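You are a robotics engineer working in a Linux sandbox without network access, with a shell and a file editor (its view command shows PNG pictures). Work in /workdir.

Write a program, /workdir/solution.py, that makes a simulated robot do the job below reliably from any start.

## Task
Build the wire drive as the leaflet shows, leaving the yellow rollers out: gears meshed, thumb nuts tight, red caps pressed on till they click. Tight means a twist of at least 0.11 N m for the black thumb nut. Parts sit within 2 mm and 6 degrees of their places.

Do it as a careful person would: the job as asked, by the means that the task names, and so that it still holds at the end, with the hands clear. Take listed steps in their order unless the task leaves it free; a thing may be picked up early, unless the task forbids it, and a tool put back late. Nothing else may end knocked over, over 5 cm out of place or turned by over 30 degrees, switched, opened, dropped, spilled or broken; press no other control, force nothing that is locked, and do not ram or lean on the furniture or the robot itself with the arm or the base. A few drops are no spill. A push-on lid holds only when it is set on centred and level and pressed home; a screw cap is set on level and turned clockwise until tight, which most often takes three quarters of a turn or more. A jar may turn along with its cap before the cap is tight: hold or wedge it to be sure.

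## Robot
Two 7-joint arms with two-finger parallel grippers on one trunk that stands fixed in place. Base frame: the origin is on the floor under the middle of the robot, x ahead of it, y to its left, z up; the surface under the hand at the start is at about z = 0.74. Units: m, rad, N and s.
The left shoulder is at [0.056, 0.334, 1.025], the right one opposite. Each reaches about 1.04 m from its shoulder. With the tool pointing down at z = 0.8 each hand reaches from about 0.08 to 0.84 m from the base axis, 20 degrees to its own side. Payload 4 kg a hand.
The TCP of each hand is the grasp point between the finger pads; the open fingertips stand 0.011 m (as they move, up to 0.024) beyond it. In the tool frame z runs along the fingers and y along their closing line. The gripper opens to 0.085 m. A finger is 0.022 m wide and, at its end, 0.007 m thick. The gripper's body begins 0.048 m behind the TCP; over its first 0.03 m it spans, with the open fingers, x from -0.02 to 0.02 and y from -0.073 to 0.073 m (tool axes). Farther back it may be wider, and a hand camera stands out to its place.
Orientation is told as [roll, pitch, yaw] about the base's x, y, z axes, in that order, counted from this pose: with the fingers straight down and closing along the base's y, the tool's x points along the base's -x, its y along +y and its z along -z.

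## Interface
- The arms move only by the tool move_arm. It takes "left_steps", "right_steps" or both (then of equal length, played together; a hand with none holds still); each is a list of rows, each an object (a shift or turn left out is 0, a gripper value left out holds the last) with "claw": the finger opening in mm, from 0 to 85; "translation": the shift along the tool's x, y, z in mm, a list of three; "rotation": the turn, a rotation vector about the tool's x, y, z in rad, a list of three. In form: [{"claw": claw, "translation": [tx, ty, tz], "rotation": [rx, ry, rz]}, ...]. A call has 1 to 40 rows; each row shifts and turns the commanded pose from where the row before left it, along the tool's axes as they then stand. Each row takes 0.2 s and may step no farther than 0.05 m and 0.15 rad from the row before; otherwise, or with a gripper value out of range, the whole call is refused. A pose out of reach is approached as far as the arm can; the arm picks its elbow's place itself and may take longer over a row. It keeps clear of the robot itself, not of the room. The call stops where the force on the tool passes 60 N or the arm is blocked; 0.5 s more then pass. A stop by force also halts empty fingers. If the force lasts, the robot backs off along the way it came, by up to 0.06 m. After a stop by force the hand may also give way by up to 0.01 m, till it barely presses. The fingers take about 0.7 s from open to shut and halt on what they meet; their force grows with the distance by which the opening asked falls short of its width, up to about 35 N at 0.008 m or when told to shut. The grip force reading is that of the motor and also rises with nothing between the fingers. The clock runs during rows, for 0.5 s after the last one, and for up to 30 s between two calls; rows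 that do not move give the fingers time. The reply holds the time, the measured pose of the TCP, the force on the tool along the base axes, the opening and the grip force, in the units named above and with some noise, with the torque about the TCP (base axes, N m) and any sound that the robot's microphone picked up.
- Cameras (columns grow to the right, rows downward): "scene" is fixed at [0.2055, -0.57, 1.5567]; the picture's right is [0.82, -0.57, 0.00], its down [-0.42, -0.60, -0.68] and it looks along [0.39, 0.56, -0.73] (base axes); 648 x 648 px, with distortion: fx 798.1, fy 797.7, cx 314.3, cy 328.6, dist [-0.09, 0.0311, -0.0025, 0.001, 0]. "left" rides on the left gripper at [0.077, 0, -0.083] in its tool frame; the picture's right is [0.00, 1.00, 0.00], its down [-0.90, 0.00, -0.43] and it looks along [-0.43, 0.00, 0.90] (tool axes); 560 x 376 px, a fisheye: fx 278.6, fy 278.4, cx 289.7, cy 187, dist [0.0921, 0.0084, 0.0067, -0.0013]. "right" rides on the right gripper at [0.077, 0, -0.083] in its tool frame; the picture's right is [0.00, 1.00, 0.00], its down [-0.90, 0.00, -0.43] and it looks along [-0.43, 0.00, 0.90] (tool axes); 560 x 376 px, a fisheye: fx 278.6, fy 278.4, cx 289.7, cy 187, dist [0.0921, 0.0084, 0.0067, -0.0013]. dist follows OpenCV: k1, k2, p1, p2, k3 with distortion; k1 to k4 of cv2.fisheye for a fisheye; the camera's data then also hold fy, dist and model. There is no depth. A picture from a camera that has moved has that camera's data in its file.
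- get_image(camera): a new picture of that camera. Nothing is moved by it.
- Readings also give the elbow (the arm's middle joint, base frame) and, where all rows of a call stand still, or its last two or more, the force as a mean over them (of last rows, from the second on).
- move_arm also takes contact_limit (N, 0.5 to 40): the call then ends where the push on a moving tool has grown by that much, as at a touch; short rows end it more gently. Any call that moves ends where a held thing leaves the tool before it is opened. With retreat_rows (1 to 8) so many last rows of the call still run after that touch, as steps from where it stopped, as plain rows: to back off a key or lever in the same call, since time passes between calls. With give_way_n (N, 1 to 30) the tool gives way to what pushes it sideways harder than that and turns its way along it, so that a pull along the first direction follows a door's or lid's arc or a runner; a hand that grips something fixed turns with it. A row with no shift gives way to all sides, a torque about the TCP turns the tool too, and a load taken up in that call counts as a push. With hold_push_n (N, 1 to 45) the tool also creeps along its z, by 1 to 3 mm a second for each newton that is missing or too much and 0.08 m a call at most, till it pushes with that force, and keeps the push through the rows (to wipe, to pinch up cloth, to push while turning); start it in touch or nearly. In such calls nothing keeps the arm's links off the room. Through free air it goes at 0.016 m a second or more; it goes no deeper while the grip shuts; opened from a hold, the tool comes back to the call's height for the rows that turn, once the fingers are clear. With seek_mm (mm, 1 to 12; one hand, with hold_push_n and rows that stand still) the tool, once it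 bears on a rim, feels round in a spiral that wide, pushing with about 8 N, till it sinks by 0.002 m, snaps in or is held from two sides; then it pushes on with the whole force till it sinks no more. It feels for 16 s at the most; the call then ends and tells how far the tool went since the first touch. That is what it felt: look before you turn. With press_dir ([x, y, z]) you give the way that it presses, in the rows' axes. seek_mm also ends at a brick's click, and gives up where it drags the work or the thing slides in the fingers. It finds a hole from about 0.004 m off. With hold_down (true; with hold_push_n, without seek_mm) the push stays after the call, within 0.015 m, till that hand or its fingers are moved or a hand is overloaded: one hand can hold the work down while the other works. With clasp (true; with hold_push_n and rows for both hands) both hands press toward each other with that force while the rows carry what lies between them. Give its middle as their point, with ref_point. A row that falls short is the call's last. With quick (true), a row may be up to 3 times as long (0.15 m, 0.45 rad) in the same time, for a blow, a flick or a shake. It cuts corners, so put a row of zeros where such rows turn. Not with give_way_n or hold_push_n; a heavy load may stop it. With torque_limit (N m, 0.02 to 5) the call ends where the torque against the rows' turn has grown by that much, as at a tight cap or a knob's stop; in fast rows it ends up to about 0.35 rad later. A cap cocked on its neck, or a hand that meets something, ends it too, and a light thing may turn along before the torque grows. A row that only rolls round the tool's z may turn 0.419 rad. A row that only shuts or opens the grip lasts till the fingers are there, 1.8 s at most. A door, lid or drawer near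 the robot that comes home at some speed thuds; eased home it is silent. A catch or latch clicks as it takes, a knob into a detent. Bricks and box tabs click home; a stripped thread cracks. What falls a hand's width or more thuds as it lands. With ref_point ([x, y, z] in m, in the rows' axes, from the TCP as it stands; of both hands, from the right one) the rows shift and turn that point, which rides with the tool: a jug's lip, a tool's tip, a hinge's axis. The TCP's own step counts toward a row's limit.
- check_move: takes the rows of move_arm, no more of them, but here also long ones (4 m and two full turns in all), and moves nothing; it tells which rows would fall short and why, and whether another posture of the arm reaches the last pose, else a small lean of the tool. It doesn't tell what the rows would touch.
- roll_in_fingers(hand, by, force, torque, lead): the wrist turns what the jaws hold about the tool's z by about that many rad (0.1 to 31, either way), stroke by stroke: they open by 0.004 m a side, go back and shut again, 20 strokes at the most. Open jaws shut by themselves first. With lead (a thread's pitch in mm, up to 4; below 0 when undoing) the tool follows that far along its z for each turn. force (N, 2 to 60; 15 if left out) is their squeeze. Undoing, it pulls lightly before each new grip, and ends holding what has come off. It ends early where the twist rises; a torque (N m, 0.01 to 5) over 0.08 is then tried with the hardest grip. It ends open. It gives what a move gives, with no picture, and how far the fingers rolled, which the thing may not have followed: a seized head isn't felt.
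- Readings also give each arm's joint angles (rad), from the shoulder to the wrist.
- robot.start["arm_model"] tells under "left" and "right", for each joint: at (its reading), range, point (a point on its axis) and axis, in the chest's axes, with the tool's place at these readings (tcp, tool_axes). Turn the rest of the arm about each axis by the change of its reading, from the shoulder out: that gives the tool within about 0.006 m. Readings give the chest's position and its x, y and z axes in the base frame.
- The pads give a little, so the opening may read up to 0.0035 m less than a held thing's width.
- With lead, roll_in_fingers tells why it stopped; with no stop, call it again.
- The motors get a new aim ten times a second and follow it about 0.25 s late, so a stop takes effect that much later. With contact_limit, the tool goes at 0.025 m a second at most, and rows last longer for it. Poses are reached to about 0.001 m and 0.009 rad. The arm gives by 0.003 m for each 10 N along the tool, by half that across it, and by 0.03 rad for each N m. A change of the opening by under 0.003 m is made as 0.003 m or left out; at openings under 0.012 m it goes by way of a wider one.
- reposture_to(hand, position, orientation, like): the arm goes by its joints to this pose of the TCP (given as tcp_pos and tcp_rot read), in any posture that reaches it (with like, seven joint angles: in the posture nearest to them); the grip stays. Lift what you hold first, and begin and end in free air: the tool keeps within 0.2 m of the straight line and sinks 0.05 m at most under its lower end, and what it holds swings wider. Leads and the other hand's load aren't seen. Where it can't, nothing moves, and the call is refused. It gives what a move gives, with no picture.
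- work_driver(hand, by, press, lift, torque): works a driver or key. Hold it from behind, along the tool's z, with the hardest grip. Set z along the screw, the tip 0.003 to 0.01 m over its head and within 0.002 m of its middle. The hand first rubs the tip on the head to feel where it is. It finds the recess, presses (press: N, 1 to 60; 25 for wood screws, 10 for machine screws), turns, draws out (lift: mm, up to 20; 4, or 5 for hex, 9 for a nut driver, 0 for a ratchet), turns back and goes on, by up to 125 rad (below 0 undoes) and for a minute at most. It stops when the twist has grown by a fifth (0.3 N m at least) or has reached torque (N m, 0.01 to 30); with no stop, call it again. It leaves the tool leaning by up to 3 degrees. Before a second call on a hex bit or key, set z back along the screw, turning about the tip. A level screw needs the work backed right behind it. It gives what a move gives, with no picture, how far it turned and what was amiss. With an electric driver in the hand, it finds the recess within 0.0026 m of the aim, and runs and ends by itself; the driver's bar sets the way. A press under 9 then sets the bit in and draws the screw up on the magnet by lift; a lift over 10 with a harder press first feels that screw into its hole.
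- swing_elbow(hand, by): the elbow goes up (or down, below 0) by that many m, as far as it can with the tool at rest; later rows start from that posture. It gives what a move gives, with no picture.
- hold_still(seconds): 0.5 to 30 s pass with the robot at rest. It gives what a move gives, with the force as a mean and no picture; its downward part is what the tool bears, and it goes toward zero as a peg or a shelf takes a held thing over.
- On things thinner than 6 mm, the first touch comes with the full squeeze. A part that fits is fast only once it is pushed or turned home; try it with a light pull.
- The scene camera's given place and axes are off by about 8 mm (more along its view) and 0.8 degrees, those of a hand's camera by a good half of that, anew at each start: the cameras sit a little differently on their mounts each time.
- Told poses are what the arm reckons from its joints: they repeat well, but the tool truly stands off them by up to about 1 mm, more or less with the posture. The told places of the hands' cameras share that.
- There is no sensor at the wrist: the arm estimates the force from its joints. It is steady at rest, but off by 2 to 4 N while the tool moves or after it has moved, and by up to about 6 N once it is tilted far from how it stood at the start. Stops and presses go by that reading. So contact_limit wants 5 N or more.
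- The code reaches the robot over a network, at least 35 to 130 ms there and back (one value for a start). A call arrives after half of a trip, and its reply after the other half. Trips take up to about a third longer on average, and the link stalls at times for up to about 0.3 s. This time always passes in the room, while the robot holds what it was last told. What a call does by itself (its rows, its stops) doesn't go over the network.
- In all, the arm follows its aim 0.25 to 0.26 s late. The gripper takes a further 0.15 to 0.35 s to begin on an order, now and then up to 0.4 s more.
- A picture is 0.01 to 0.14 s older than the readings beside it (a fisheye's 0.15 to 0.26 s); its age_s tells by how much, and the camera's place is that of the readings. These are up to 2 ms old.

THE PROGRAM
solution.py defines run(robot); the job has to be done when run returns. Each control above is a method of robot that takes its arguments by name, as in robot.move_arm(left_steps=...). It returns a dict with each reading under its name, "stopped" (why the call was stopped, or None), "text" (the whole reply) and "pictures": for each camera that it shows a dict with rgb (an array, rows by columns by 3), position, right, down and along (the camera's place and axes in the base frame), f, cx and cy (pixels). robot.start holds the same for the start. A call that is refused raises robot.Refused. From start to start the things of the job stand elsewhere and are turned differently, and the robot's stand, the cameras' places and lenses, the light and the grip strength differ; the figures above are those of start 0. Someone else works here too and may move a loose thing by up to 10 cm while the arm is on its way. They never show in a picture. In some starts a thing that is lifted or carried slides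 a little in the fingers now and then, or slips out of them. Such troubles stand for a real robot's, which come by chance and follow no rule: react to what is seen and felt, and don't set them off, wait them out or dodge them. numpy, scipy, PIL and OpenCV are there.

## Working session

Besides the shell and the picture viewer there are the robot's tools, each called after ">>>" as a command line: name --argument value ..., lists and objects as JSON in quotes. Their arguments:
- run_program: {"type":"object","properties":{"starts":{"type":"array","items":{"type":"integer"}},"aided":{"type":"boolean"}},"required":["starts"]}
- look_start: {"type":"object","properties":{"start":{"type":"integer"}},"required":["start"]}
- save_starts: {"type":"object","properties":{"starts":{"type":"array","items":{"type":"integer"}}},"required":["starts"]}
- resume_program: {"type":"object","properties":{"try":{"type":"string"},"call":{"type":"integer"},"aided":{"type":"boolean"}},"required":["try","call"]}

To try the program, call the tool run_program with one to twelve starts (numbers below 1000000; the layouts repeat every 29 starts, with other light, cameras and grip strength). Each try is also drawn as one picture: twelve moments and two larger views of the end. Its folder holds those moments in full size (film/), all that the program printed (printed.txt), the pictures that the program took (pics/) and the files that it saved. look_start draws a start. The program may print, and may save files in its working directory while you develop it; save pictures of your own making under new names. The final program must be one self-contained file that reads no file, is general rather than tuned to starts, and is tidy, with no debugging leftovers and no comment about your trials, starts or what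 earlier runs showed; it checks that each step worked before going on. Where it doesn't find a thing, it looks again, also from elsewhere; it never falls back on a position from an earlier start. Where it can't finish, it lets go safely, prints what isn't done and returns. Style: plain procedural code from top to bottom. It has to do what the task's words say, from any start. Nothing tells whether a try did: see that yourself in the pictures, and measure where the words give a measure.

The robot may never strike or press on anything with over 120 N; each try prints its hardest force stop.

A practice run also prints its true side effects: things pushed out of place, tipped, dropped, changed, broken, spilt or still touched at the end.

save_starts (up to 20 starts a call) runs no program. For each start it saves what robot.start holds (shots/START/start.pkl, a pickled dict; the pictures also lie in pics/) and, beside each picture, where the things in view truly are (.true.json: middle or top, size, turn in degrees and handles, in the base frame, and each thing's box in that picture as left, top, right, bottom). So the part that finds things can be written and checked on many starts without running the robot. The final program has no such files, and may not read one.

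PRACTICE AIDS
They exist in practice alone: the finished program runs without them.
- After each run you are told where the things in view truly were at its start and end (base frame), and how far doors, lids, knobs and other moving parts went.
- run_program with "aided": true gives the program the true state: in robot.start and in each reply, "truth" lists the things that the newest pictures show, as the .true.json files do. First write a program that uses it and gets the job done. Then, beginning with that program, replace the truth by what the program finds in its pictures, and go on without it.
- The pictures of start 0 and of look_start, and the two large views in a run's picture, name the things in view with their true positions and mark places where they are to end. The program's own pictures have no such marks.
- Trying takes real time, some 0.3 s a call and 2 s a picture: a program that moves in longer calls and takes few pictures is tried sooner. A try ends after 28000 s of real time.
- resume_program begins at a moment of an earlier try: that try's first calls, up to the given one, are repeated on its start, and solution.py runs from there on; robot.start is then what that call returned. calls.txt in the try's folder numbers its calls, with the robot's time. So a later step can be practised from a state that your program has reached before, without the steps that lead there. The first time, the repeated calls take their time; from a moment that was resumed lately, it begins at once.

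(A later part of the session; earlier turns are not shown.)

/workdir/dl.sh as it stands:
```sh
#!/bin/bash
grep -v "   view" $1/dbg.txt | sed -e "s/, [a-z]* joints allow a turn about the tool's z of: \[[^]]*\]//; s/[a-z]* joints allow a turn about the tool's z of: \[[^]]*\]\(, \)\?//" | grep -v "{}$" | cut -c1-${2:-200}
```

>>> run_program --starts '[1,2,5,12,3,28,7,9]' --aided true

```text
start 1: the program ran to its end; ended at 473 s after 257 calls; force stops 0; side effects: none; picture: runs/020_start1/film.png
truly, at the start (base frame, m): drive gear middle [0.651, 0.209, 0.75], turned 5.0 degrees; grooved blue roller middle [0.436, 0.282, 0.746], turned -138.0 degrees; drive gear middle [0.465, 0.077, 0.75], turned -44.0 degrees; grooved blue roller middle [0.741, 0.082, 0.746], turned -160.0 degrees; drive gear middle [0.56, 0.241, 0.75], turned -110.0 degrees; plain black roller middle [0.418, -0.086, 0.746], turned -77.0 degrees; drive gear middle [0.637, 0.302, 0.75], turned -97.0 degrees; plain black roller middle [0.73, 0.233, 0.746], turned -6.0 degrees; brass wire guide middle [0.322, 0.222, 0.754], turned -117.0 degrees; black thumb nut middle [0.573, 0.33, 0.753], turned 176.0 degrees; red axle cap middle [0.515, 0.182, 0.746], turned -109.0 degrees; black thumb nut middle [0.49, 0.413, 0.753], turned 41.0 degrees; red axle cap middle [0.732, -0.098, 0.746], turned 48.0 degrees; grooved yellow roller middle [0.525, -0.17, 0.746], turned -90.0 degrees; grooved yellow roller middle [0.593, -0.17, 0.746], turned -90.0 degrees
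truly, at the end (base frame, m): drive gear middle [0.591, 0.04, 0.805], turned -39.0 degrees; grooved blue roller middle [0.557, 0.12, 0.8], turned 168.0 degrees; drive gear middle [0.557, 0.06, 0.796], turned 52.0 degrees; grooved blue roller middle [0.741, 0.082, 0.746], turned -160.0 degrees; drive gear middle [0.557, 0.12, 0.796], turned -94.0 degrees; plain black roller middle [0.418, -0.086, 0.746], turned -77.0 degrees; drive gear middle [0.634, 0.093, 0.793], turned 84.0 degrees; plain black roller middle [0.73, 0.233, 0.746], turned -6.0 degrees; brass wire guide middle [0.576, 0.069, 0.806], turned 162.0 degrees; black thumb nut middle [0.573, 0.33, 0.753], turned 176.0 degrees; red axle cap middle [0.683, 0.14, 0.746], turned 44.0 degrees; black thumb nut middle [0.557, 0.12, 0.825], turned -101.0 degrees; red axle cap middle [0.732, -0.098, 0.746], turned 48.0 degrees; silver nozzle middle [0.55, -0.48, 0.897], turned -90.0 degrees; burnt insulator middle [0.53, -0.37, 0.746], turned -90.0 degrees; grooved yellow roller middle [0.525, -0.17, 0.746], turned -90.0 degrees
stage 2
gear (18, 30) d 55 [([170, 98, -35], 0)]
gear (18, -30) d 1 [([15, -51, 20], 98)]
blue roller (-18, 30) d 17 [([-17, 29, 15], 0)]
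guide (0, 0) d 52 [([2, -22, 21], 146)]
thumb nut (-18, 30) d 0 [([-18, 29, 41], 0)]
cap (18, 30) d 39 [([42, 3, 7], 180)]
gear (18, 30) d 18 [([102, 80, -35], 0)]
gear (18, -30) d 63 [([59, 2, 8], 25)]
real 416 s, clock 473, pictures 79

start 2: the program ran to its end; ended at 326 s after 196 calls; force stops 0; side effects: none; picture: runs/020_start2/film.png
truly, at the start (base frame, m): drive gear middle [0.61, -0.193, 0.75], turned 107.0 degrees; grooved blue roller middle [0.754, -0.234, 0.746], turned 30.0 degrees; drive gear middle [0.367, 0.022, 0.75], turned -14.0 degrees; grooved blue roller middle [0.65, -0.112, 0.746], turned 105.0 degrees; drive gear middle [0.453, 0.308, 0.75], turned -1.0 degrees; plain black roller middle [0.44, -0.241, 0.746], turned 83.0 degrees; drive gear middle [0.724, 0.168, 0.75], turned 166.0 degrees; plain black roller middle [0.442, -0.156, 0.746], turned 142.0 degrees; brass wire guide middle [0.738, 0.113, 0.754], turned 79.0 degrees; black thumb nut middle [0.555, -0.182, 0.753], turned -156.0 degrees; red axle cap middle [0.477, -0.063, 0.746], turned 58.0 degrees; black thumb nut middle [0.636, 0.32, 0.753], turned -127.0 degrees; red axle cap middle [0.703, -0.003, 0.746], turned 163.0 degrees; grooved yellow roller middle [0.525, -0.27, 0.746], turned -90.0 degrees; grooved yellow roller middle [0.593, -0.27, 0.746], turned -90.0 degrees; burnt insulator middle [0.53, -0.47, 0.746], turned -90.0 degrees
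truly, at the end (base frame, m): drive gear middle [0.579, 0.01, 0.799], turned 117.0 degrees; grooved blue roller middle [0.754, -0.234, 0.746], turned 30.0 degrees; drive gear middle [0.557, -0.04, 0.796], turned -68.0 degrees; grooved blue roller middle [0.65, -0.112, 0.746], turned 105.0 degrees; drive gear middle [0.592, -0.043, 0.813], turned -159.0 degrees; plain black roller middle [0.44, -0.241, 0.746], turned 83.0 degrees; drive gear middle [0.555, 0.018, 0.815], turned 163.0 degrees; plain black roller middle [0.442, -0.156, 0.746], turned 142.0 degrees; brass wire guide middle [0.738, 0.113, 0.754], turned 79.0 degrees; black thumb nut middle [0.555, -0.182, 0.753], turned -156.0 degrees; red axle cap middle [0.708, 0.025, 0.751], turned -52.0 degrees; black thumb nut middle [0.55, 0.045, 0.798], turned 123.0 degrees; red axle cap middle [0.703, -0.003, 0.746], turned 163.0 degrees; silver nozzle middle [0.55, -0.58, 0.897], turned -90.0 degrees; burnt insulator middle [0.53, -0.47, 0.746], turned -90.0 degrees; grooved yellow roller middle [0.525, -0.27, 0.746], turned -90.0 degrees
stage 0
gear (-18, 30) d 21 [([4, 21, 13], 132)]
gear (-18, -30) d 32 [([-18, -30, 10], 0)]
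gear (18, 30) d 0 [([24, 119, -36], 0)]
gear (18, -30) d 42 [([17, -33, 27], 21)]
thumb nut (-18, 30) d 65 [([-22, 49, 12], 90)]
cap (18, 30) d 10 [([133, 35, -35], 90)]
gear (-18, 30) d 0 [([-20, 28, 29], 16)]
real 307 s, clock 326, pictures 65

start 5: the program ran to its end; ended at 796 s after 432 calls; force stops 0; side effects: none; picture: runs/020_start5/film.png
truly, at the start (base frame, m): drive gear middle [0.425, 0.091, 0.75], turned 178.0 degrees; grooved blue roller middle [0.634, -0.145, 0.746], turned -135.0 degrees; drive gear middle [0.647, 0.212, 0.75], turned 170.0 degrees; grooved blue roller middle [0.392, -0.119, 0.746], turned -23.0 degrees; drive gear middle [0.517, 0.341, 0.75], turned 178.0 degrees; plain black roller middle [0.387, -0.212, 0.746], turned -129.0 degrees; drive gear middle [0.428, 0.022, 0.75], turned -166.0 degrees; plain black roller middle [0.514, 0.201, 0.746], turned 105.0 degrees; brass wire guide middle [0.713, 0.343, 0.754], turned -149.0 degrees; black thumb nut middle [0.726, 0.109, 0.753], turned 107.0 degrees; red axle cap middle [0.755, 0.25, 0.746], turned 37.0 degrees; black thumb nut middle [0.634, 0.131, 0.753], turned -8.0 degrees; red axle cap middle [0.556, -0.088, 0.746], turned -126.0 degrees; grooved yellow roller middle [0.525, -0.22, 0.746], turned -90.0 degrees; grooved yellow roller middle [0.593, -0.22, 0.746], turned -90.0 degrees; copper contact tip middle [0.55, -0.53, 0.927], turned -90.0 degrees
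truly, at the end (base frame, m): drive gear middle [0.557, 0.01, 0.796], turned -87.0 degrees; grooved blue roller middle [0.556, 0.011, 0.8], turned -103.0 degrees; drive gear middle [0.593, 0.01, 0.796], turned 158.0 degrees; grooved blue roller middle [0.557, 0.07, 0.8], turned -26.0 degrees; drive gear middle [0.557, 0.07, 0.796], turned 167.0 degrees; plain black roller middle [0.593, 0.01, 0.8], turned -88.0 degrees; drive gear middle [0.593, 0.07, 0.796], turned -37.0 degrees; plain black roller middle [0.593, 0.071, 0.8], turned 57.0 degrees; brass wire guide middle [0.575, 0.04, 0.808], turned -89.0 degrees; black thumb nut middle [0.473, 0.124, 0.752], turned 72.0 degrees; red axle cap middle [0.777, 0.061, 0.746], turned 102.0 degrees; black thumb nut middle [0.576, 0.066, 0.818], turned -10.0 degrees; red axle cap middle [0.773, -0.035, 0.746], turned -29.0 degrees; silver nozzle middle [0.55, -0.53, 0.897], turned -90.0 degrees; burnt insulator middle [0.53, -0.42, 0.746], turned -90.0 degrees; grooved yellow roller middle [0.525, -0.22, 0.746], turned -90.0 degrees
stage 9
thumb nut (-18, 30) d 63 [([2, 24, 32], 91)]
cap (18, 30) d 50 [([198, -75, -40], 0)]
cap (18, -30) d 62 [([195, 84, -40], 180)]
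cap (18, 30) d 0 [([203, 19, -40], 0)]
thumb nut (-18, 30) d 33 [([-101, 82, -34], 90)]
real 731 s, clock 796, pictures 112

start 12: the program crashed; ended at 331 s after 193 calls; force stops 0; side effects: none; picture: runs/020_start12/film.png
truly, at the start (base frame, m): drive gear middle [0.479, -0.088, 0.75], turned 39.0 degrees; grooved blue roller middle [0.549, -0.111, 0.746], turned 151.0 degrees; drive gear middle [0.436, 0.237, 0.75], turned 124.0 degrees; grooved blue roller middle [0.798, -0.244, 0.746], turned 13.0 degrees; drive gear middle [0.599, 0.092, 0.75], turned 164.0 degrees; plain black roller middle [0.42, -0.16, 0.746], turned -106.0 degrees; drive gear middle [0.446, -0.005, 0.75], turned -16.0 degrees; plain black roller middle [0.751, -0.059, 0.746], turned -28.0 degrees; brass wire guide middle [0.633, 0.317, 0.754], turned -157.0 degrees; black thumb nut middle [0.604, 0.211, 0.753], turned -51.0 degrees; red axle cap middle [0.462, 0.064, 0.746], turned -139.0 degrees; black thumb nut middle [0.546, 0.17, 0.753], turned 76.0 degrees; red axle cap middle [0.684, -0.061, 0.746], turned 87.0 degrees; grooved yellow roller middle [0.525, -0.27, 0.746], turned -90.0 degrees; grooved yellow roller middle [0.593, -0.27, 0.746], turned -90.0 degrees; silver nozzle middle [0.55, -0.58, 0.897], turned -90.0 degrees
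truly, at the end (base frame, m): drive gear middle [0.557, -0.04, 0.796], turned 13.0 degrees; grooved blue roller middle [0.556, 0.02, 0.8], turned 74.0 degrees; drive gear middle [0.593, 0.02, 0.796], turned 63.0 degrees; grooved blue roller middle [0.557, -0.04, 0.8], turned 23.0 degrees; drive gear middle [0.593, -0.04, 0.796], turned -43.0 degrees; plain black roller middle [0.593, 0.02, 0.8], turned -81.0 degrees; drive gear middle [0.557, 0.02, 0.796], turned -133.0 degrees; plain black roller middle [0.751, -0.059, 0.746], turned -28.0 degrees; brass wire guide middle [0.633, 0.317, 0.754], turned -157.0 degrees; black thumb nut middle [0.604, 0.211, 0.753], turned -51.0 degrees; red axle cap middle [0.462, 0.064, 0.746], turned -139.0 degrees; black thumb nut middle [0.546, 0.17, 0.753], turned 76.0 degrees; red axle cap middle [0.684, -0.061, 0.746], turned 87.0 degrees; wire drive leaflet middle [0.91, 0.04, 0.873], turned -90.0 degrees; grooved yellow roller middle [0.593, -0.27, 0.746], turned -90.0 degrees; grooved yellow roller middle [0.525, -0.27, 0.746], turned -90.0 degrees
real 343 s, clock 331, pictures 54
Traceback (most recent call last):
  File "solution.py", line 1265, in run
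    try: _run(robot)
         ~~~~^^^^^^^
  File "solution.py", line 1302, in _run
    for step in STEPS[:k]: install(bot, step)
                           ~~~~~~~^^^^^^^^^^^
  File "solution.py", line 1202, in install
    held = pick_up(bot, grasp)
  File "solution.py", line 975, in pick_up
    seen = aim(bot, grasp)
  File "solution.py", line 954, in aim
    if lower(bot, hand, above, pace=0.005, limit=12, rest=2) > 0.003:
       ~~~~~^^^^^^^^^^^^^^^^^^^^^^^^^^^^^^^^^^^^^^^^^^^^^^^^
  File "solution.py", line 929, in lower
    move(bot, hand, pose, pace=pace, contact_limit=limit, **options)
    ~~~~^^^^^^^^^^^^^^^^^^^^^^^^^^^^^^^^^^^^^^^^^^^^^^^^^^^^^^^^^^^^
  File "solution.py", line 228, in move
    bot.read = bot.robot.move_arm(**{hand + "_steps": rows[first:first + 40]}, **options)
               ~~~~~~~~~~~~~~~~~~^^^^^^^^^^^^^^^^^^^^^^^^^^^^^^^^^^^^^^^^^^^^^^^^^^^^^^^^
  File "solution.py", line 1249, in call
    r = getattr(self.r, name)(**kw); self.n += 1
Refused: row 1 steps farther than a row can; nothing moved

start 3: the program crashed; ended at 577 s after 315 calls; force stops 0; side effects: none; picture: runs/020_start3/film.png
truly, at the start (base frame, m): drive gear middle [0.328, 0.043, 0.75], turned 149.0 degrees; grooved blue roller middle [0.677, -0.208, 0.746], turned -86.0 degrees; drive gear middle [0.528, 0.204, 0.75], turned -144.0 degrees; grooved blue roller middle [0.582, -0.078, 0.746], turned 15.0 degrees; drive gear middle [0.682, 0.105, 0.75], turned 95.0 degrees; plain black roller middle [0.426, -0.057, 0.746], turned 105.0 degrees; drive gear middle [0.614, 0.018, 0.75], turned -151.0 degrees; plain black roller middle [0.397, 0.023, 0.746], turned -37.0 degrees; brass wire guide middle [0.358, 0.387, 0.754], turned 151.0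 degrees; black thumb nut middle [0.674, 0.002, 0.753], turned -9.0 degrees; red axle cap middle [0.598, 0.171, 0.746], turned -50.0 degrees; black thumb nut middle [0.648, 0.242, 0.753], turned -99.0 degrees; red axle cap middle [0.646, -0.147, 0.746], turned 161.0 degrees; silver nozzle middle [0.5, -0.48, 0.897], turned -90.0 degrees; grooved yellow roller middle [0.475, -0.17, 0.746], turned -90.0 degrees; grooved yellow roller middle [0.543, -0.17, 0.746], turned -90.0 degrees
truly, at the end (base frame, m): drive gear middle [0.507, 0.12, 0.796], turned -173.0 degrees; grooved blue roller middle [0.677, -0.208, 0.746], turned -86.0 degrees; drive gear middle [0.507, 0.06, 0.796], turned -29.0 degrees; grooved blue roller middle [0.582, -0.078, 0.746], turned 15.0 degrees; drive gear middle [0.682, 0.105, 0.75], turned 95.0 degrees; plain black roller middle [0.426, -0.057, 0.746], turned 105.0 degrees; drive gear middle [0.38, 0.161, 0.75], turned -98.0 degrees; plain black roller middle [0.397, 0.023, 0.746], turned -37.0 degrees; brass wire guide middle [0.358, 0.387, 0.754], turned 151.0 degrees; black thumb nut middle [0.674, 0.002, 0.753], turned -9.0 degrees; red axle cap middle [0.598, 0.171, 0.746], turned -50.0 degrees; black thumb nut middle [0.648, 0.242, 0.753], turned -99.0 degrees; red axle cap middle [0.646, -0.147, 0.746], turned 161.0 degrees; silver nozzle middle [0.5, -0.48, 0.897], turned -90.0 degrees; burnt insulator middle [0.48, -0.37, 0.746], turned -90.0 degrees; grooved yellow roller middle [0.475, -0.17, 0.746], turned -90.0 degrees
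The gear slipped out of the fingers.
The gear slipped out of the fingers.
The gear slipped out of the fingers.
real 661 s, clock 577, pictures 78
Traceback (most recent call last):
  File "solution.py", line 1265, in run
    try: _run(robot)
         ~~~~^^^^^^^
  File "solution.py", line 1302, in _run
    for step in STEPS[:k]: install(bot, step)
                           ~~~~~~~^^^^^^^^^^^
  File "solution.py", line 1207, in install
    raise Trouble(f"the {name} could not be fitted")
<run_path>.Trouble: the gear could not be fitted

start 28: the program ran to its end; ended at 433 s after 248 calls; force stops 0; side effects: none; picture: runs/020_start28/film.png
truly, at the start (base frame, m): drive gear middle [0.513, -0.13, 0.75], turned -97.0 degrees; grooved blue roller middle [0.727, -0.211, 0.746], turned -6.0 degrees; drive gear middle [0.696, 0.243, 0.75], turned -15.0 degrees; grooved blue roller middle [0.735, 0.098, 0.746], turned -133.0 degrees; drive gear middle [0.749, -0.078, 0.75], turned 85.0 degrees; plain black roller middle [0.762, 0.0, 0.746], turned -57.0 degrees; drive gear middle [0.738, 0.349, 0.75], turned -140.0 degrees; plain black roller middle [0.593, 0.262, 0.746], turned 149.0 degrees; brass wire guide middle [0.777, 0.15, 0.754], turned -150.0 degrees; black thumb nut middle [0.59, 0.377, 0.753], turned 157.0 degrees; red axle cap middle [0.556, 0.128, 0.746], turned -139.0 degrees; black thumb nut middle [0.646, 0.341, 0.753], turned -86.0 degrees; red axle cap middle [0.599, -0.076, 0.746], turned -131.0 degrees; grooved yellow roller middle [0.575, -0.22, 0.746], turned -90.0 degrees; grooved yellow roller middle [0.643, -0.22, 0.746], turned -90.0 degrees; burnt insulator middle [0.58, -0.42, 0.746], turned -90.0 degrees
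truly, at the end (base frame, m): drive gear middle [0.607, 0.07, 0.796], turned 165.0 degrees; grooved blue roller middle [0.715, -0.149, 0.746], turned 21.0 degrees; drive gear middle [0.607, 0.01, 0.796], turned 53.0 degrees; grooved blue roller middle [0.735, 0.098, 0.746], turned -133.0 degrees; drive gear middle [0.626, 0.01, 0.806], turned 84.0 degrees; plain black roller middle [0.762, 0.0, 0.746], turned -57.0 degrees; drive gear middle [0.645, 0.07, 0.812], turned -65.0 degrees; plain black roller middle [0.593, 0.262, 0.746], turned 149.0 degrees; brass wire guide middle [0.616, 0.042, 0.805], turned -90.0 degrees; black thumb nut middle [0.613, 0.186, 0.752], turned -110.0 degrees; red axle cap middle [0.556, 0.128, 0.746], turned -139.0 degrees; black thumb nut middle [0.646, 0.341, 0.753], turned -86.0 degrees; red axle cap middle [0.637, 0.059, 0.824], turned -127.0 degrees; silver nozzle middle [0.6, -0.53, 0.897], turned -90.0 degrees; burnt insulator middle [0.58, -0.42, 0.746], turned -90.0 degrees; grooved yellow roller middle [0.575, -0.22, 0.746], turned -90.0 degrees
stage 2
gear (18, 30) d 0 [([21, 29, 27], 19)]
gear (18, -30) d 15 [([1, -30, 21], 92)]
blue roller (-18, 30) d 57 [([90, -189, -39], 0)]
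guide (0, 0) d 42 [([-9, 1, 19], 44)]
thumb nut (-18, 30) d 20 [([-12, 145, -34], 90)]
cap (18, 30) d 26 [([12, 18, 38], 50)]
real 392 s, clock 433, pictures 75

start 7: the program crashed; ended at 690 s after 390 calls; force stops 0; side effects: none; picture: runs/020_start7/film.png
truly, at the start (base frame, m): drive gear middle [0.633, -0.132, 0.75], turned 158.0 degrees; grooved blue roller middle [0.651, 0.048, 0.746], turned -137.0 degrees; drive gear middle [0.447, 0.093, 0.75], turned 67.0 degrees; grooved blue roller middle [0.428, -0.255, 0.746], turned 125.0 degrees; drive gear middle [0.632, 0.145, 0.75], turned 63.0 degrees; plain black roller middle [0.487, -0.168, 0.746], turned -128.0 degrees; drive gear middle [0.703, 0.16, 0.75], turned 42.0 degrees; plain black roller middle [0.469, 0.015, 0.746], turned -90.0 degrees; brass wire guide middle [0.513, 0.268, 0.754], turned -93.0 degrees; black thumb nut middle [0.588, 0.25, 0.753], turned 116.0 degrees; red axle cap middle [0.806, -0.204, 0.746], turned -28.0 degrees; black thumb nut middle [0.355, 0.198, 0.753], turned 47.0 degrees; red axle cap middle [0.644, -0.23, 0.746], turned -167.0 degrees; grooved yellow roller middle [0.525, -0.27, 0.746], turned -90.0 degrees; grooved yellow roller middle [0.593, -0.27, 0.746], turned -90.0 degrees; copper contact tip middle [0.55, -0.58, 0.927], turned -90.0 degrees
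truly, at the end (base frame, m): drive gear middle [0.557, -0.04, 0.796], turned 133.0 degrees; grooved blue roller middle [0.556, -0.04, 0.8], turned 12.0 degrees; drive gear middle [0.557, 0.02, 0.796], turned 106.0 degrees; grooved blue roller middle [0.557, 0.02, 0.8], turned 172.0 degrees; drive gear middle [0.593, 0.02, 0.796], turned 26.0 degrees; plain black roller middle [0.593, -0.04, 0.8], turned -87.0 degrees; drive gear middle [0.593, -0.04, 0.796], turned 18.0 degrees; plain black roller middle [0.593, 0.02, 0.8], turned -116.0 degrees; brass wire guide middle [0.406, 0.033, 0.746], turned -65.0 degrees; black thumb nut middle [0.588, 0.25, 0.753], turned 116.0 degrees; red axle cap middle [0.806, -0.204, 0.746], turned -28.0 degrees; black thumb nut middle [0.355, 0.198, 0.753], turned 47.0 degrees; red axle cap middle [0.644, -0.23, 0.746], turned -167.0 degrees; silver nozzle middle [0.55, -0.58, 0.897], turned -90.0 degrees; grooved yellow roller middle [0.525, -0.27, 0.746], turned -90.0 degrees; burnt insulator middle [0.53, -0.47, 0.746], turned -90.0 degrees
The guide slipped out of the fingers.
The guide slipped out of the fingers.
The guide slipped out of the fingers.
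real 705 s, clock 690, pictures 97
Traceback (most recent call last):
  File "solution.py", line 1265, in run
    try: _run(robot)
         ~~~~^^^^^^^
  File "solution.py", line 1302, in _run
    for step in STEPS[:k]: install(bot, step)
                           ~~~~~~~^^^^^^^^^^^
  File "solution.py", line 1207, in install
    raise Trouble(f"the {name} could not be fitted")
<run_path>.Trouble: the guide could not be fitted

start 9: the program ran to its end; ended at 725 s after 397 calls; force stops 0; side effects: none; picture: runs/020_start9/film.png
truly, at the start (base frame, m): drive gear middle [0.678, 0.149, 0.75], turned -82.0 degrees; grooved blue roller middle [0.579, 0.221, 0.746], turned 179.0 degrees; drive gear middle [0.633, 0.292, 0.75], turned -36.0 degrees; grooved blue roller middle [0.536, -0.15, 0.746], turned -32.0 degrees; drive gear middle [0.405, 0.14, 0.75], turned -48.0 degrees; plain black roller middle [0.464, 0.046, 0.746], turned 4.0 degrees; drive gear middle [0.79, 0.05, 0.75], turned 63.0 degrees; plain black roller middle [0.532, -0.029, 0.746], turned -104.0 degrees; brass wire guide middle [0.502, 0.202, 0.754], turned 149.0 degrees; black thumb nut middle [0.547, 0.127, 0.753], turned 55.0 degrees; red axle cap middle [0.678, -0.176, 0.746], turned 44.0 degrees; black thumb nut middle [0.555, 0.299, 0.753], turned 171.0 degrees; red axle cap middle [0.459, -0.104, 0.746], turned -13.0 degrees; grooved yellow roller middle [0.575, -0.27, 0.746], turned -90.0 degrees; grooved yellow roller middle [0.643, -0.27, 0.746], turned -90.0 degrees
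truly, at the end (base frame, m): drive gear middle [0.643, 0.02, 0.796], turned 22.0 degrees; grooved blue roller middle [0.607, 0.02, 0.8], turned 138.0 degrees; drive gear middle [0.607, -0.04, 0.796], turned 33.0 degrees; grooved blue roller middle [0.607, -0.04, 0.8], turned 2.0 degrees; drive gear middle [0.607, 0.02, 0.796], turned -32.0 degrees; plain black roller middle [0.644, -0.04, 0.8], turned 22.0 degrees; drive gear middle [0.643, -0.04, 0.796], turned -83.0 degrees; plain black roller middle [0.643, 0.02, 0.8], turned -100.0 degrees; brass wire guide middle [0.625, -0.01, 0.808], turned 89.0 degrees; black thumb nut middle [0.607, -0.04, 0.826], turned 38.0 degrees; red axle cap middle [0.626, -0.226, 0.751], turned 94.0 degrees; black thumb nut middle [0.641, 0.304, 0.752], turned 134.0 degrees; red axle cap middle [0.632, 0.012, 0.815], turned -22.0 degrees; silver nozzle middle [0.6, -0.58, 0.897], turned -90.0 degrees; burnt insulator middle [0.58, -0.47, 0.746], turned -90.0 degrees; grooved yellow roller middle [0.575, -0.27, 0.746], turned -90.0 degrees
stage 9
thumb nut (-18, 30) d 59 [([23, 316, -33], 90)]
thumb nut (-18, -30) d 0 [([-18, -30, 41], 0)]
cap (18, 30) d 13 [([7, 22, 30], 22)]
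cap (18, -30) d 69 [([1, -216, -36], 90)]
real 667 s, clock 725, pictures 106
```

```bash
cd /workdir && tail -8 runs/020_start12/dbg.txt | cut -c1-330; echo; ./dl.sh runs/020_start3 210 | grep -v "part " | awk '$1>100' | cut -c1-190 | head -90
```

```text
 314.9 dev in fingers black roller [ 0.682 -0.076  0.633] tilt 0.340 0.639 0.317
 319.8    view 52 call 186 ['fit', 'inspect'] [0.374, 1.002, -0.55, 0.941, 0.476, 1.306, 2.236]
 319.8 inspect ('black roller', 18, 30, 8, 8) [0.227 0.121 1.145] -0.003 0.725
 319.8 PICK black roller right [ 0.746 -0.061  0.768  0.    -0.15 ] direct False free 6.000 cost 9.832
 327.1    view 53 call 190 ['pick_up', 'aim'] [0.274, 1.225, -0.499, 0.611, 0.56, 1.25, 2.562]
 327.1 aim black roller black roller [751.354 -59.583 746.75 ] [1.671 1.892 0.   ] yaw -0.005 fit 0.612 score 0.380 {black roller: 5.786, thumb nut: 0.011}
 327.1 replan None 0.006 0.000
 327.1 PICK black roller right [ 0.749 -0.062  0.768 -2.475  0.15 ] direct False free 6.000 cost 10.023

 102.2 gap -0.000 [-0.113 -0.493] [1.1, 1.2, -0.2]
 102.2 dev in fingers gear [-0.009 -0.589  0.253] tilt 0.762 0.637 0.231
 107.1 inspect ('gear', -18, 30, 0, 0) [ 0.028 -0.374 -0.323] 0.005 0.803
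 107.1 PICK gear left [0.527 0.204 0.775 0.91  0.   ] direct True free 6.000 cost 1.917
 114.8 aim gear gear [527.636 203.467 749.656] [ 0.649 -0.925 -0.599] yaw 0.279 fit 0.876 score 0.393 {gear: 3.327}
 118.8 down err [ 0.164  0.433 -0.033]
 120.0 held 0.019 offset [ 0.526 -0.236 25.045] shift [ 0.072 -0.154 -0.   ] twist -0.000 fit 0.746
 120.0    call 71 move_arm {stopped: stopped in row 5 (left hand): the held thing left the tool; the commanded pose is now the measured one, stopped in row 5 (left hand): the held thing left
 127.0 PICK gear left [0.528 0.207 0.775 0.78  0.   ] direct True free 6.000 cost 1.658
 134.1 aim gear gear [527.513 208.031 749.656] [-0.25   0.802  0.   ] yaw -0.012 fit 0.891 score 0.394 {gear: 1.384}
 137.8 down err [-0.713  0.169 -0.233]
 139.0 held 0.018 offset [-0.112 -0.394 24.943] shift [0.276 0.136 0.   ] twist 0.069 fit 0.682
 140.8 place ('gear', -18, -30, 0, 0) [0.507 0.06  0.821 2.344 0.   ] free 5.437 cost 3.304
 140.8    call 84 move_arm {stopped: stopped in row 13 (left hand): the held thing left the tool; the commanded pose is now the measured one, stopped in row 13 (left hand): the held thing le
 149.5 PICK gear left [0.614 0.016 0.775 0.52  0.   ] direct True free 6.000 cost 2.245
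 158.5 aim gear gear [613.655  18.073 749.656] [-0.343  1.799  0.   ] yaw 0.158 fit 0.917 score 0.474 {gear: 3.910}
 162.3 down err [-0.055  0.227 -0.533]
 163.5 held 0.018 offset [ 0.024 -0.236 25.444] shift [ 0.058 -0.186  0.   ] twist -0.000 fit 0.744
 165.2 place ('gear', -18, -30, 0, 0) [0.507 0.06  0.821 2.336 0.   ] free 5.437 cost 3.304
 169.9 entry err [ 0.55   0.161 39.1  ] [0.0, 0.0, 2.335]
 169.9    call 99 move_arm {stopped: stopped in row 13 (left hand): the force on the tool changed by as much as was asked; the commanded pose now lies on the row's line, as far along as the 
 173.2 gap 20.000 [-0.15   0.261] [0.8, 0.9, -1.7]
 173.2 in fingers [-0.183  0.226 19.794] tilt 1.083 0.678 0.273
 173.2 set down [0.38  0.16  0.775 0.52  0.   ]
 188.0 PICK gear left [0.38  0.16  0.775 0.52  0.   ] direct True free 6.000 cost 1.653
 194.1 aim gear gear [380.151 160.122 749.656] [-0.066 -0.193  0.   ] yaw 0.162 fit 0.911 score 0.437 {gear: 1.684}
 198.0 down err [-0.151  0.178 -0.133]
 199.2 held 0.018 offset [ 0.053 -0.281 24.644] shift [ 0.169  0.134 -0.   ] twist -0.002 fit 0.669
 200.9 place ('gear', -18, -30, 0, 0) [0.507 0.06  0.82  2.333 0.   ] free 5.437 cost 3.304
 205.6 entry err [ 0.603 -0.028 39.3  ] [0.002, 0.002, 2.332]
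 205.6    call 118 move_arm {stopped: stopped in row 13 (left hand): the force on the tool changed by as much as was asked; the commanded pose now lies on the row's line, as far along as the
 208.9 gap 20.000 [-0.497 -0.328] [-0.1, 2.0, -0.6]
 208.9 in fingers [-0.629 -0.373 19.797] tilt 0.779 0.645 0.230
 208.9 set down [0.38  0.16  0.774 0.52  0.   ]
 224.0 PICK gear left [0.38  0.16  0.775 0.52  0.   ] direct True free 6.000 cost 1.653
 230.3 aim gear gear [380.139 159.839 749.656] [-0.231  0.254  0.   ] yaw 0.157 fit 0.903 score 0.414 {gear: 1.629}
 234.1 down err [-0.539  0.061 -0.333]
 235.5 held 0.018 offset [ 0.026 -0.256 24.544] shift [0.152 0.052 0.   ] twist -0.000 fit 0.654
 237.2 place ('gear', -18, -30, 0, 0) [0.507 0.06  0.82  2.339 0.   ] free 5.437 cost 3.304
 241.9 entry err [ 0.165  0.375 39.2  ] [0.0, 0.0, 2.337]
 241.9    call 137 move_arm {stopped: stopped in row 13 (left hand): the force on the tool changed by as much as was asked; the commanded pose now lies on the row's line, as far along as the
 245.2 gap 20.100 [0.265 0.375] [-0.5, 0.3, 0.5]
 245.2 in fingers [ 0.102  0.439 19.655] tilt 1.155 0.646 0.254
 245.2 set down [0.38  0.16  0.774 0.52  0.   ]
 260.1 PICK gear left [0.381 0.159 0.775 0.52  0.   ] direct True free 6.000 cost 1.653
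 266.1 aim gear gear [380.197 159.308 749.656] [-0.688 -0.085  0.   ] yaw 0.153 fit 0.895 score 0.419 {gear: 1.636}
 269.9 down err [ 0.003 -0.608  0.067]
 271.2 held 0.018 offset [-0.149 -0.278 24.844] shift [ 0.14  -0.669 -0.   ] twist 0.008 fit 0.645
 273.0 place ('gear', -18, -30, 0, 0) [0.507 0.06  0.821 2.336 0.   ] free 5.437 cost 3.304
 277.8 entry err [ 0.26  -0.285 38.6  ] [0.0, -0.002, 2.334]
 277.8    call 156 move_arm {stopped: stopped in row 13 (left hand): the force on the tool changed by as much as was asked; the commanded pose now lies on the row's line, as far along as the
 281.0 gap 19.700 [0.26  0.415] [-0.8, 1.3, 1.3]
 281.0 in fingers [ 0.048  0.482 19.388] tilt 0.822 0.648 0.259
 281.0 set down [0.38  0.16  0.775 0.52  0.   ]
 295.9 PICK gear left [0.381 0.16  0.775 0.52  0.   ] direct True free 6.000 cost 1.653
 302.0 aim gear gear [380.328 160.126 749.656] [-0.336  0.164  0.   ] yaw 0.156 fit 0.903 score 0.415 {gear: 1.574}
 305.9 down err [-0.228 -0.526  0.167]
 307.1 held 0.018 offset [-0.582 -0.254 25.143] shift [-0.123 -0.521 -0.002] twist -0.002 fit 0.700
 308.8 place ('gear', -18, -30, 0, 0) [0.507 0.059 0.821 2.337 0.   ] free 5.437 cost 3.304
 313.6 entry err [ 0.143  0.31  39.401] [0.0, 0.0, 2.334]
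 313.6    call 175 move_arm {stopped: stopped in row 13 (left hand): the force on the tool changed by as much as was asked; the commanded pose now lies on the row's line, as far along as the
 316.9 gap 19.601 [-0.457  0.11 ] [0.7, 1.8, -0.3]
 316.9 in fingers [-0.436  0.016 19.568] tilt 0.859 0.668 0.247
 316.9 set down [0.379 0.16  0.775 0.52  0.   ]
 331.7 PICK gear left [0.38  0.161 0.775 0.52  0.   ] direct True free 6.000 cost 1.653
 337.8 aim gear gear [380.219 160.304 749.656] [ 0.062 -0.646  0.   ] yaw 0.154 fit 0.911 score 0.411 {gear: 1.680}
 341.6 down err [ 0.081 -0.404  0.267]
 342.8 held 0.018 offset [-0.196 -0.237 25.045] shift [ 0.021 -0.678  0.003] twist 0.003 fit 0.675
 344.5 place ('gear', -18, -30, 0, 0) [0.507 0.06  0.821 2.337 0.   ] free 5.437 cost 3.304
 349.3 entry err [ 0.098  0.621 38.699] [0.0, -0.003, 2.342]
 349.3    call 194 move_arm {stopped: stopped in row 14 (left hand): the force on the tool changed by as much as was asked; the commanded pose now lies on the row's line, as far along as the
 352.6 gap 19.899 [ 0.298 -0.479] [-0.2, 0.0, 0.5]
 352.6 in fingers [ 0.091 -0.391 19.51 ] tilt 0.890 0.656 0.269
 352.6 set down [0.38  0.16  0.775 0.52  0.   ]
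 367.4 PICK gear left [0.381 0.16  0.775 0.52  0.   ] direct True free 6.000 cost 1.653
 373.4 aim gear gear [380.604 159.748 749.656] [-0.644  0.108  0.   ] yaw 0.154 fit 0.903 score 0.417 {gear: 1.655}
 377.2 down err [0.296 0.152 0.167]
 378.4 held 0.018 offset [ 0.486 -0.293 25.044] shift [ 0.153 -0.445  0.001] twist -0.003 fit 0.711
 380.2 place ('gear', -18, -30, 0, 0) [0.506 0.06  0.821 2.338 0.   ] free 5.437 cost 3.304
 384.9 entry err [-0.188 -0.431 38.6  ] [-0.002, -0.004, 2.335]
 384.9    call 213 move_arm {stopped: stopped in row 13 (left hand): the force on the tool changed by as much as was asked; the commanded pose now lies on the row's line, as far along as the
 388.1 gap 20.100 [0.312 0.269] [-0.3, 1.7, -1.1]
 388.1 in fingers [ 0.11   0.17  19.832] tilt 0.997 0.702 0.285
 388.1 set down [0.38  0.16  0.775 0.52  0.   ]
 402.9 PICK gear left [0.381 0.161 0.775 0.52  0.   ] direct True free 6.000 cost 1.653
 409.0 aim gear gear [379.84  160.271 749.656] [-0.893 -1.033  0.   ] yaw 0.155 fit 0.898 score 0.422 {gear: 1.649}
 412.8 down err [-0.14   0.129  0.167]
 414.0 held 0.018 offset [-0.906 -0.243 24.941] shift [-0.775 -0.099 -0.003] twist 0.003 fit 0.645
 415.7 place ('gear', -18, -30, 0, 0) [0.507 0.059 0.821 2.337 0.   ] free 5.437 cost 3.304
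 420.4 entry err [-0.19   0.037 38.803] [0.002, -0.002, 2.334]
```

```bash
cd /workdir && ./dl.sh runs/020_start7 210 | grep -v "part " | awk '$1>395' | cut -c1-190 | head -50; grep -h "in fingers" runs/020*/dbg.txt | awk '{$1="";print}' | sort | cut -c1-110
```

```text
 397.8 gap 8.904 [0.186 0.213] [-0.1, 1.1, 0.9]
 397.8 in fingers [0.175 0.401 5.361] tilt 9.162 0.809 0.474
 397.8 set down [0.399 0.02  0.78  0.26  0.   ]
 411.5 PICK guide left [0.402 0.02  0.78  0.26  0.   ] direct True free 6.000 cost 0.301
 417.0 aim guide guide [398.891  20.427 753.675] [-2.778  0.381  0.   ] yaw 0.274 fit 0.651 score 0.493 {guide: 2.480}
 420.5 down err [ 0.309 -0.427 -0.273]
 421.7 held 0.012 offset [ 0.313  0.413 26.124] shift [ 0.106 -0.091  0.   ] twist 0.038 fit 0.454
 423.3 place ('guide', 0, 0, 8, 8) [ 0.575 -0.01   0.834  1.54   0.   ] free 6.000 cost 0.600
 427.1 entry err [ 0.419  0.395 30.401] [0.001, 0.005, 1.539]
 427.1    call 250 move_arm {stopped: stopped in row 16 (left hand): the force on the tool changed by as much as was asked; the commanded pose now lies on the row's line, as far along as the
 430.8 gap 8.801 [ 0.419 -0.305] [-0.6, 0.9, 2.3]
 430.8 in fingers [ 0.967 -0.06   6.391] tilt 6.986 0.763 0.451
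 430.8 set down [0.4  0.02 0.78 0.26 0.  ]
 444.6 PICK guide left [0.402 0.019 0.78  0.26  0.   ] direct True free 6.000 cost 0.300
 450.2 aim guide guide [399.602  18.72  753.675] [-1.911 -0.581  0.   ] yaw 0.268 fit 0.691 score 0.502 {guide: 2.563}
 453.6 down err [ 0.398  0.48  -0.173]
 454.8 held 0.012 offset [ 0.503 -0.265 26.325] shift [-0.017  0.232 -0.001] twist -0.020 fit 0.520
 456.4 place ('guide', 0, 0, 8, 8) [ 0.574 -0.009  0.834  1.592  0.   ] free 6.000 cost 0.600
 460.2 entry err [-0.183  0.797 31.3  ] [-0.002, -0.002, 1.595]
 460.2    call 269 move_arm {stopped: stopped in row 15 (left hand): the force on the tool changed by as much as was asked; the commanded pose now lies on the row's line, as far along as the
 463.8 gap 8.900 [-0.083  0.097] [-1.0, 1.1, 0.9]
 463.8 in fingers [0.149 0.401 6.504] tilt 7.569 0.796 0.476
 463.8 set down [0.4  0.02 0.78 0.26 0.  ]
 477.4 PICK guide left [0.402 0.02  0.78  0.26  0.   ] direct True free 6.000 cost 0.301
 483.0 aim guide guide [399.939  19.938 753.675] [-2.164  0.318  0.   ] yaw 0.265 fit 0.658 score 0.492 {guide: 2.582}
 486.4 down err [ 0.361  0.562 -0.773]
 487.6 held 0.012 offset [-0.622 -0.432 25.829] shift [-1.053 -0.048  0.007] twist -0.040 fit 0.441
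 489.2 place ('guide', 0, 0, 8, 8) [ 0.574 -0.011  0.834  1.612  0.   ] free 6.000 cost 0.600
 493.0 entry err [ 0.248 -0.466 31.796] [-0.003, 0.0, 1.611]
 493.0    call 288 move_arm {stopped: stopped in row 16 (left hand): the force on the tool changed by as much as was asked; the commanded pose now lies on the row's line, as far along as the
 496.7 gap 8.996 [-0.152  0.134] [0.5, 0.6, 0.5]
 496.7 in fingers [0.046 0.229 5.431] tilt 7.155 0.803 0.454
 496.7 set down [0.399 0.02  0.78  0.26  0.   ]
 510.2 PICK guide left [0.401 0.02  0.78  0.26  0.   ] direct True free 6.000 cost 0.300
 515.8 aim guide guide [398.952  19.296 753.675] [-2.075 -0.513  0.   ] yaw 0.260 fit 0.783 score 0.468 {guide: 2.462}
 519.4 down err [-0.252  0.104 -0.173]
 520.5 held 0.012 offset [ 1.26   0.333 26.329] shift [1.458 0.42  0.004] twist 0.032 fit 0.553
 522.2 place ('guide', 0, 0, 8, 8) [ 0.575 -0.009  0.834  1.54   0.   ] free 6.000 cost 0.600
 526.0 entry err [-0.43  -0.354 31.097] [-0.003, 0.0, 1.541]
 526.0    call 307 move_arm {stopped: stopped in row 15 (left hand): the force on the tool changed by as much as was asked; the commanded pose now lies on the row's line, as far along as the
 529.6 gap 10.497 [0.47  0.346] [-0.9, 0.9, 0.4]
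 529.6 in fingers [ 1.308  0.313 11.123] tilt 4.992 0.704 0.398
 529.6 set down [0.401 0.02  0.78  0.26  0.   ]
 543.4 PICK guide left [0.405 0.021 0.78  0.26  0.   ] direct True free 6.000 cost 0.301
 548.9 aim guide guide [402.187  20.243 753.675] [-2.679 -0.396  0.   ] yaw 0.245 fit 0.750 score 0.491 {guide: 2.474}
 552.5 down err [-0.487  0.157 -0.373]
 553.9 held 0.012 offset [-1.144 -0.351 26.123] shift [-0.556 -0.014 -0.002] twist -0.036 fit 0.428
 555.5 place ('guide', 0, 0, 8, 8) [ 0.574 -0.011  0.834  1.602  0.   ] free 6.000 cost 0.600
 559.4 entry err [ 0.056 -0.151 30.703] [0.002, 0.002, 1.605]
 559.4    call 326 move_arm {stopped: stopped in row 16 (left hand): the force on the tool changed by as much as was asked; the commanded pose now lies on the row's line, as far along as the
 dev in fingers black roller [ 0.108 -0.092 0.426] tilt 0.125 0.722 0.282
 dev in fingers black roller [ 0.316 -0.561 0.126] tilt 0.291 0.734 0.332
 dev in fingers black roller [ 0.385 -0.128 0.197] tilt 1.074 0.667 0.291
 dev in fingers black roller [ 0.682 -0.076 0.633] tilt 0.340 0.639 0.317
 dev in fingers black roller [ 0.924 -0.055 0.379] tilt 0.117 0.761 0.324
 dev in fingers black roller [0.249 0.042 0.539] tilt 0.184 0.769 0.336
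 dev in fingers black roller [0.841 0.479 0.311] tilt 0.643 0.710 0.297
 dev in fingers blue roller [ 0.004 -0.121 0.301] tilt 0.368 0.863 0.528
 dev in fingers blue roller [-0.004 -0.138 0.499] tilt 0.262 0.796 0.529
 dev in fingers blue roller [-0.06 -0.408 0.41 ] tilt 0.225 0.788 0.530
 dev in fingers blue roller [-0.299 -0.327 0.328] tilt 0.398 0.792 0.535
 dev in fingers blue roller [-0.411 0.549 0.232] tilt 0.111 0.800 0.522
 dev in fingers blue roller [-0.417 0.041 0.121] tilt 0.195 0.831 0.513
 dev in fingers blue roller [-0.705 -0.042 0.174] tilt 0.172 0.809 0.538
 dev in fingers blue roller [0.094 0.123 0.402] tilt 0.173 0.780 0.524
 dev in fingers gear [ 0.116 -0.208 -0.264] tilt 0.675 0.697 0.240
 dev in fingers gear [ 0.157 -0.814 0.153] tilt 0.470 0.752 0.314
 dev in fingers gear [ 0.193 -0.418 0.241] tilt 0.496 0.682 0.286
 dev in fingers gear [ 0.277 0.103 -0.188] tilt 0.867 0.660 0.214
 dev in fingers gear [ 0.301 -0.151 0.144] tilt 0.326 0.656 0.202
 dev in fingers gear [ 0.468 -0.09 -0.51 ] tilt 1.103 0.687 0.263
 dev in fingers gear [ 0.478 -0.167 -0.331] tilt 0.594 0.702 0.288
 dev in fingers gear [ 0.496 -0.192 0.126] tilt 0.589 0.691 0.294
 dev in fingers gear [ 0.505 -0.097 0.125] tilt 0.248 0.714 0.343
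 dev in fingers gear [ 0.538 -0.188 0.167] tilt 0.798 0.723 0.248
 dev in fingers gear [ 0.566 -0.226 -0.215] tilt 1.264 0.689 0.256
 dev in fingers gear [ 0.581 -0.12 0.22 ] tilt 0.292 0.721 0.269
 dev in fingers gear [ 0.614 0.209 -0.368] tilt 0.598 0.722 0.235
 dev in fingers gear [-0.004 -0.289 -0.097] tilt 0.574 0.691 0.293
 dev in fingers gear [-0.009 -0.589 0.253] tilt 0.762 0.637 0.231
 dev in fingers gear [-0.073 -0.505 0.182] tilt 2.073 0.500 0.143
 dev in fingers gear [-0.258 -0.025 0.247] tilt 0.716 0.679 0.196
 dev in fingers gear [-0.331 -0.095 0.009] tilt 0.402 0.709 0.301
 dev in fingers gear [-0.853 -0.234 0.822] tilt 1.318 0.623 0.201
 dev in fingers gear [0.031 0.321 0.406] tilt 0.311 0.700 0.252
 dev in fingers gear [0.145 0.17 0.712] tilt 1.615 0.558 0.199
 dev in fingers guide [ 0.189 -0.43 -0.575] tilt 0.557 0.855 0.485
 dev in fingers guide [-0.063 0.167 -0.921] tilt 0.272 0.908 0.463
 in fingers [ 0.024 -0.447 18.596] tilt 2.269 0.697 0.273
 in fingers [ 0.048 0.482 19.388] tilt 0.822 0.648 0.259
 in fingers [ 0.091 -0.391 19.51 ] tilt 0.890 0.656 0.269
 in fingers [ 0.102 0.439 19.655] tilt 1.155 0.646 0.254
 in fingers [ 0.11 0.17 19.832] tilt 0.997 0.702 0.285
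 in fingers [ 0.13 0.763 19.68 ] tilt 0.904 0.743 0.304
 in fingers [ 0.443 -0.022 19.324] tilt 1.207 0.690 0.308
 in fingers [ 0.453 -0.573 19.569] tilt 0.857 0.702 0.300
 in fingers [ 0.74 -0.147 6.527] tilt 2.135 0.549 0.266
 in fingers [ 0.955 -0.266 6.432] tilt 2.151 0.728 0.342
 in fingers [ 0.967 -0.06 6.391] tilt 6.986 0.763 0.451
 in fingers [ 1.308 0.313 11.123] tilt 4.992 0.704 0.398
 in fingers [ 1.854 -0.393 5.756] tilt 6.866 0.770 0.474
 in fingers [-0.098 0.078 4.337] tilt 14.425 0.658 0.453
 in fingers [-0.183 0.226 19.794] tilt 1.083 0.678 0.273
 in fingers [-0.208 -0.179 17.953] tilt 0.402 0.725 0.295
 in fingers [-0.212 0.568 19.6 ] tilt 1.040 0.698 0.269
 in fingers [-0.436 0.016 19.568] tilt 0.859 0.668 0.247
 in fingers [-0.595 -0.351 19.872] tilt 0.781 0.642 0.250
 in fingers [-0.629 -0.373 19.797] tilt 0.779 0.645 0.230
 in fingers [0.046 0.229 5.431] tilt 7.155 0.803 0.454
 in fingers [0.116 0.145 6.747] tilt 3.936 0.560 0.251
 in fingers [0.149 0.401 6.504] tilt 7.569 0.796 0.476
 in fingers [0.175 0.401 5.361] tilt 9.162 0.809 0.474
 in fingers [0.196 0.08 5.709] tilt 0.169 0.612 0.242
 in fingers [0.263 0.002 5.038] tilt 3.409 0.562 0.235
```

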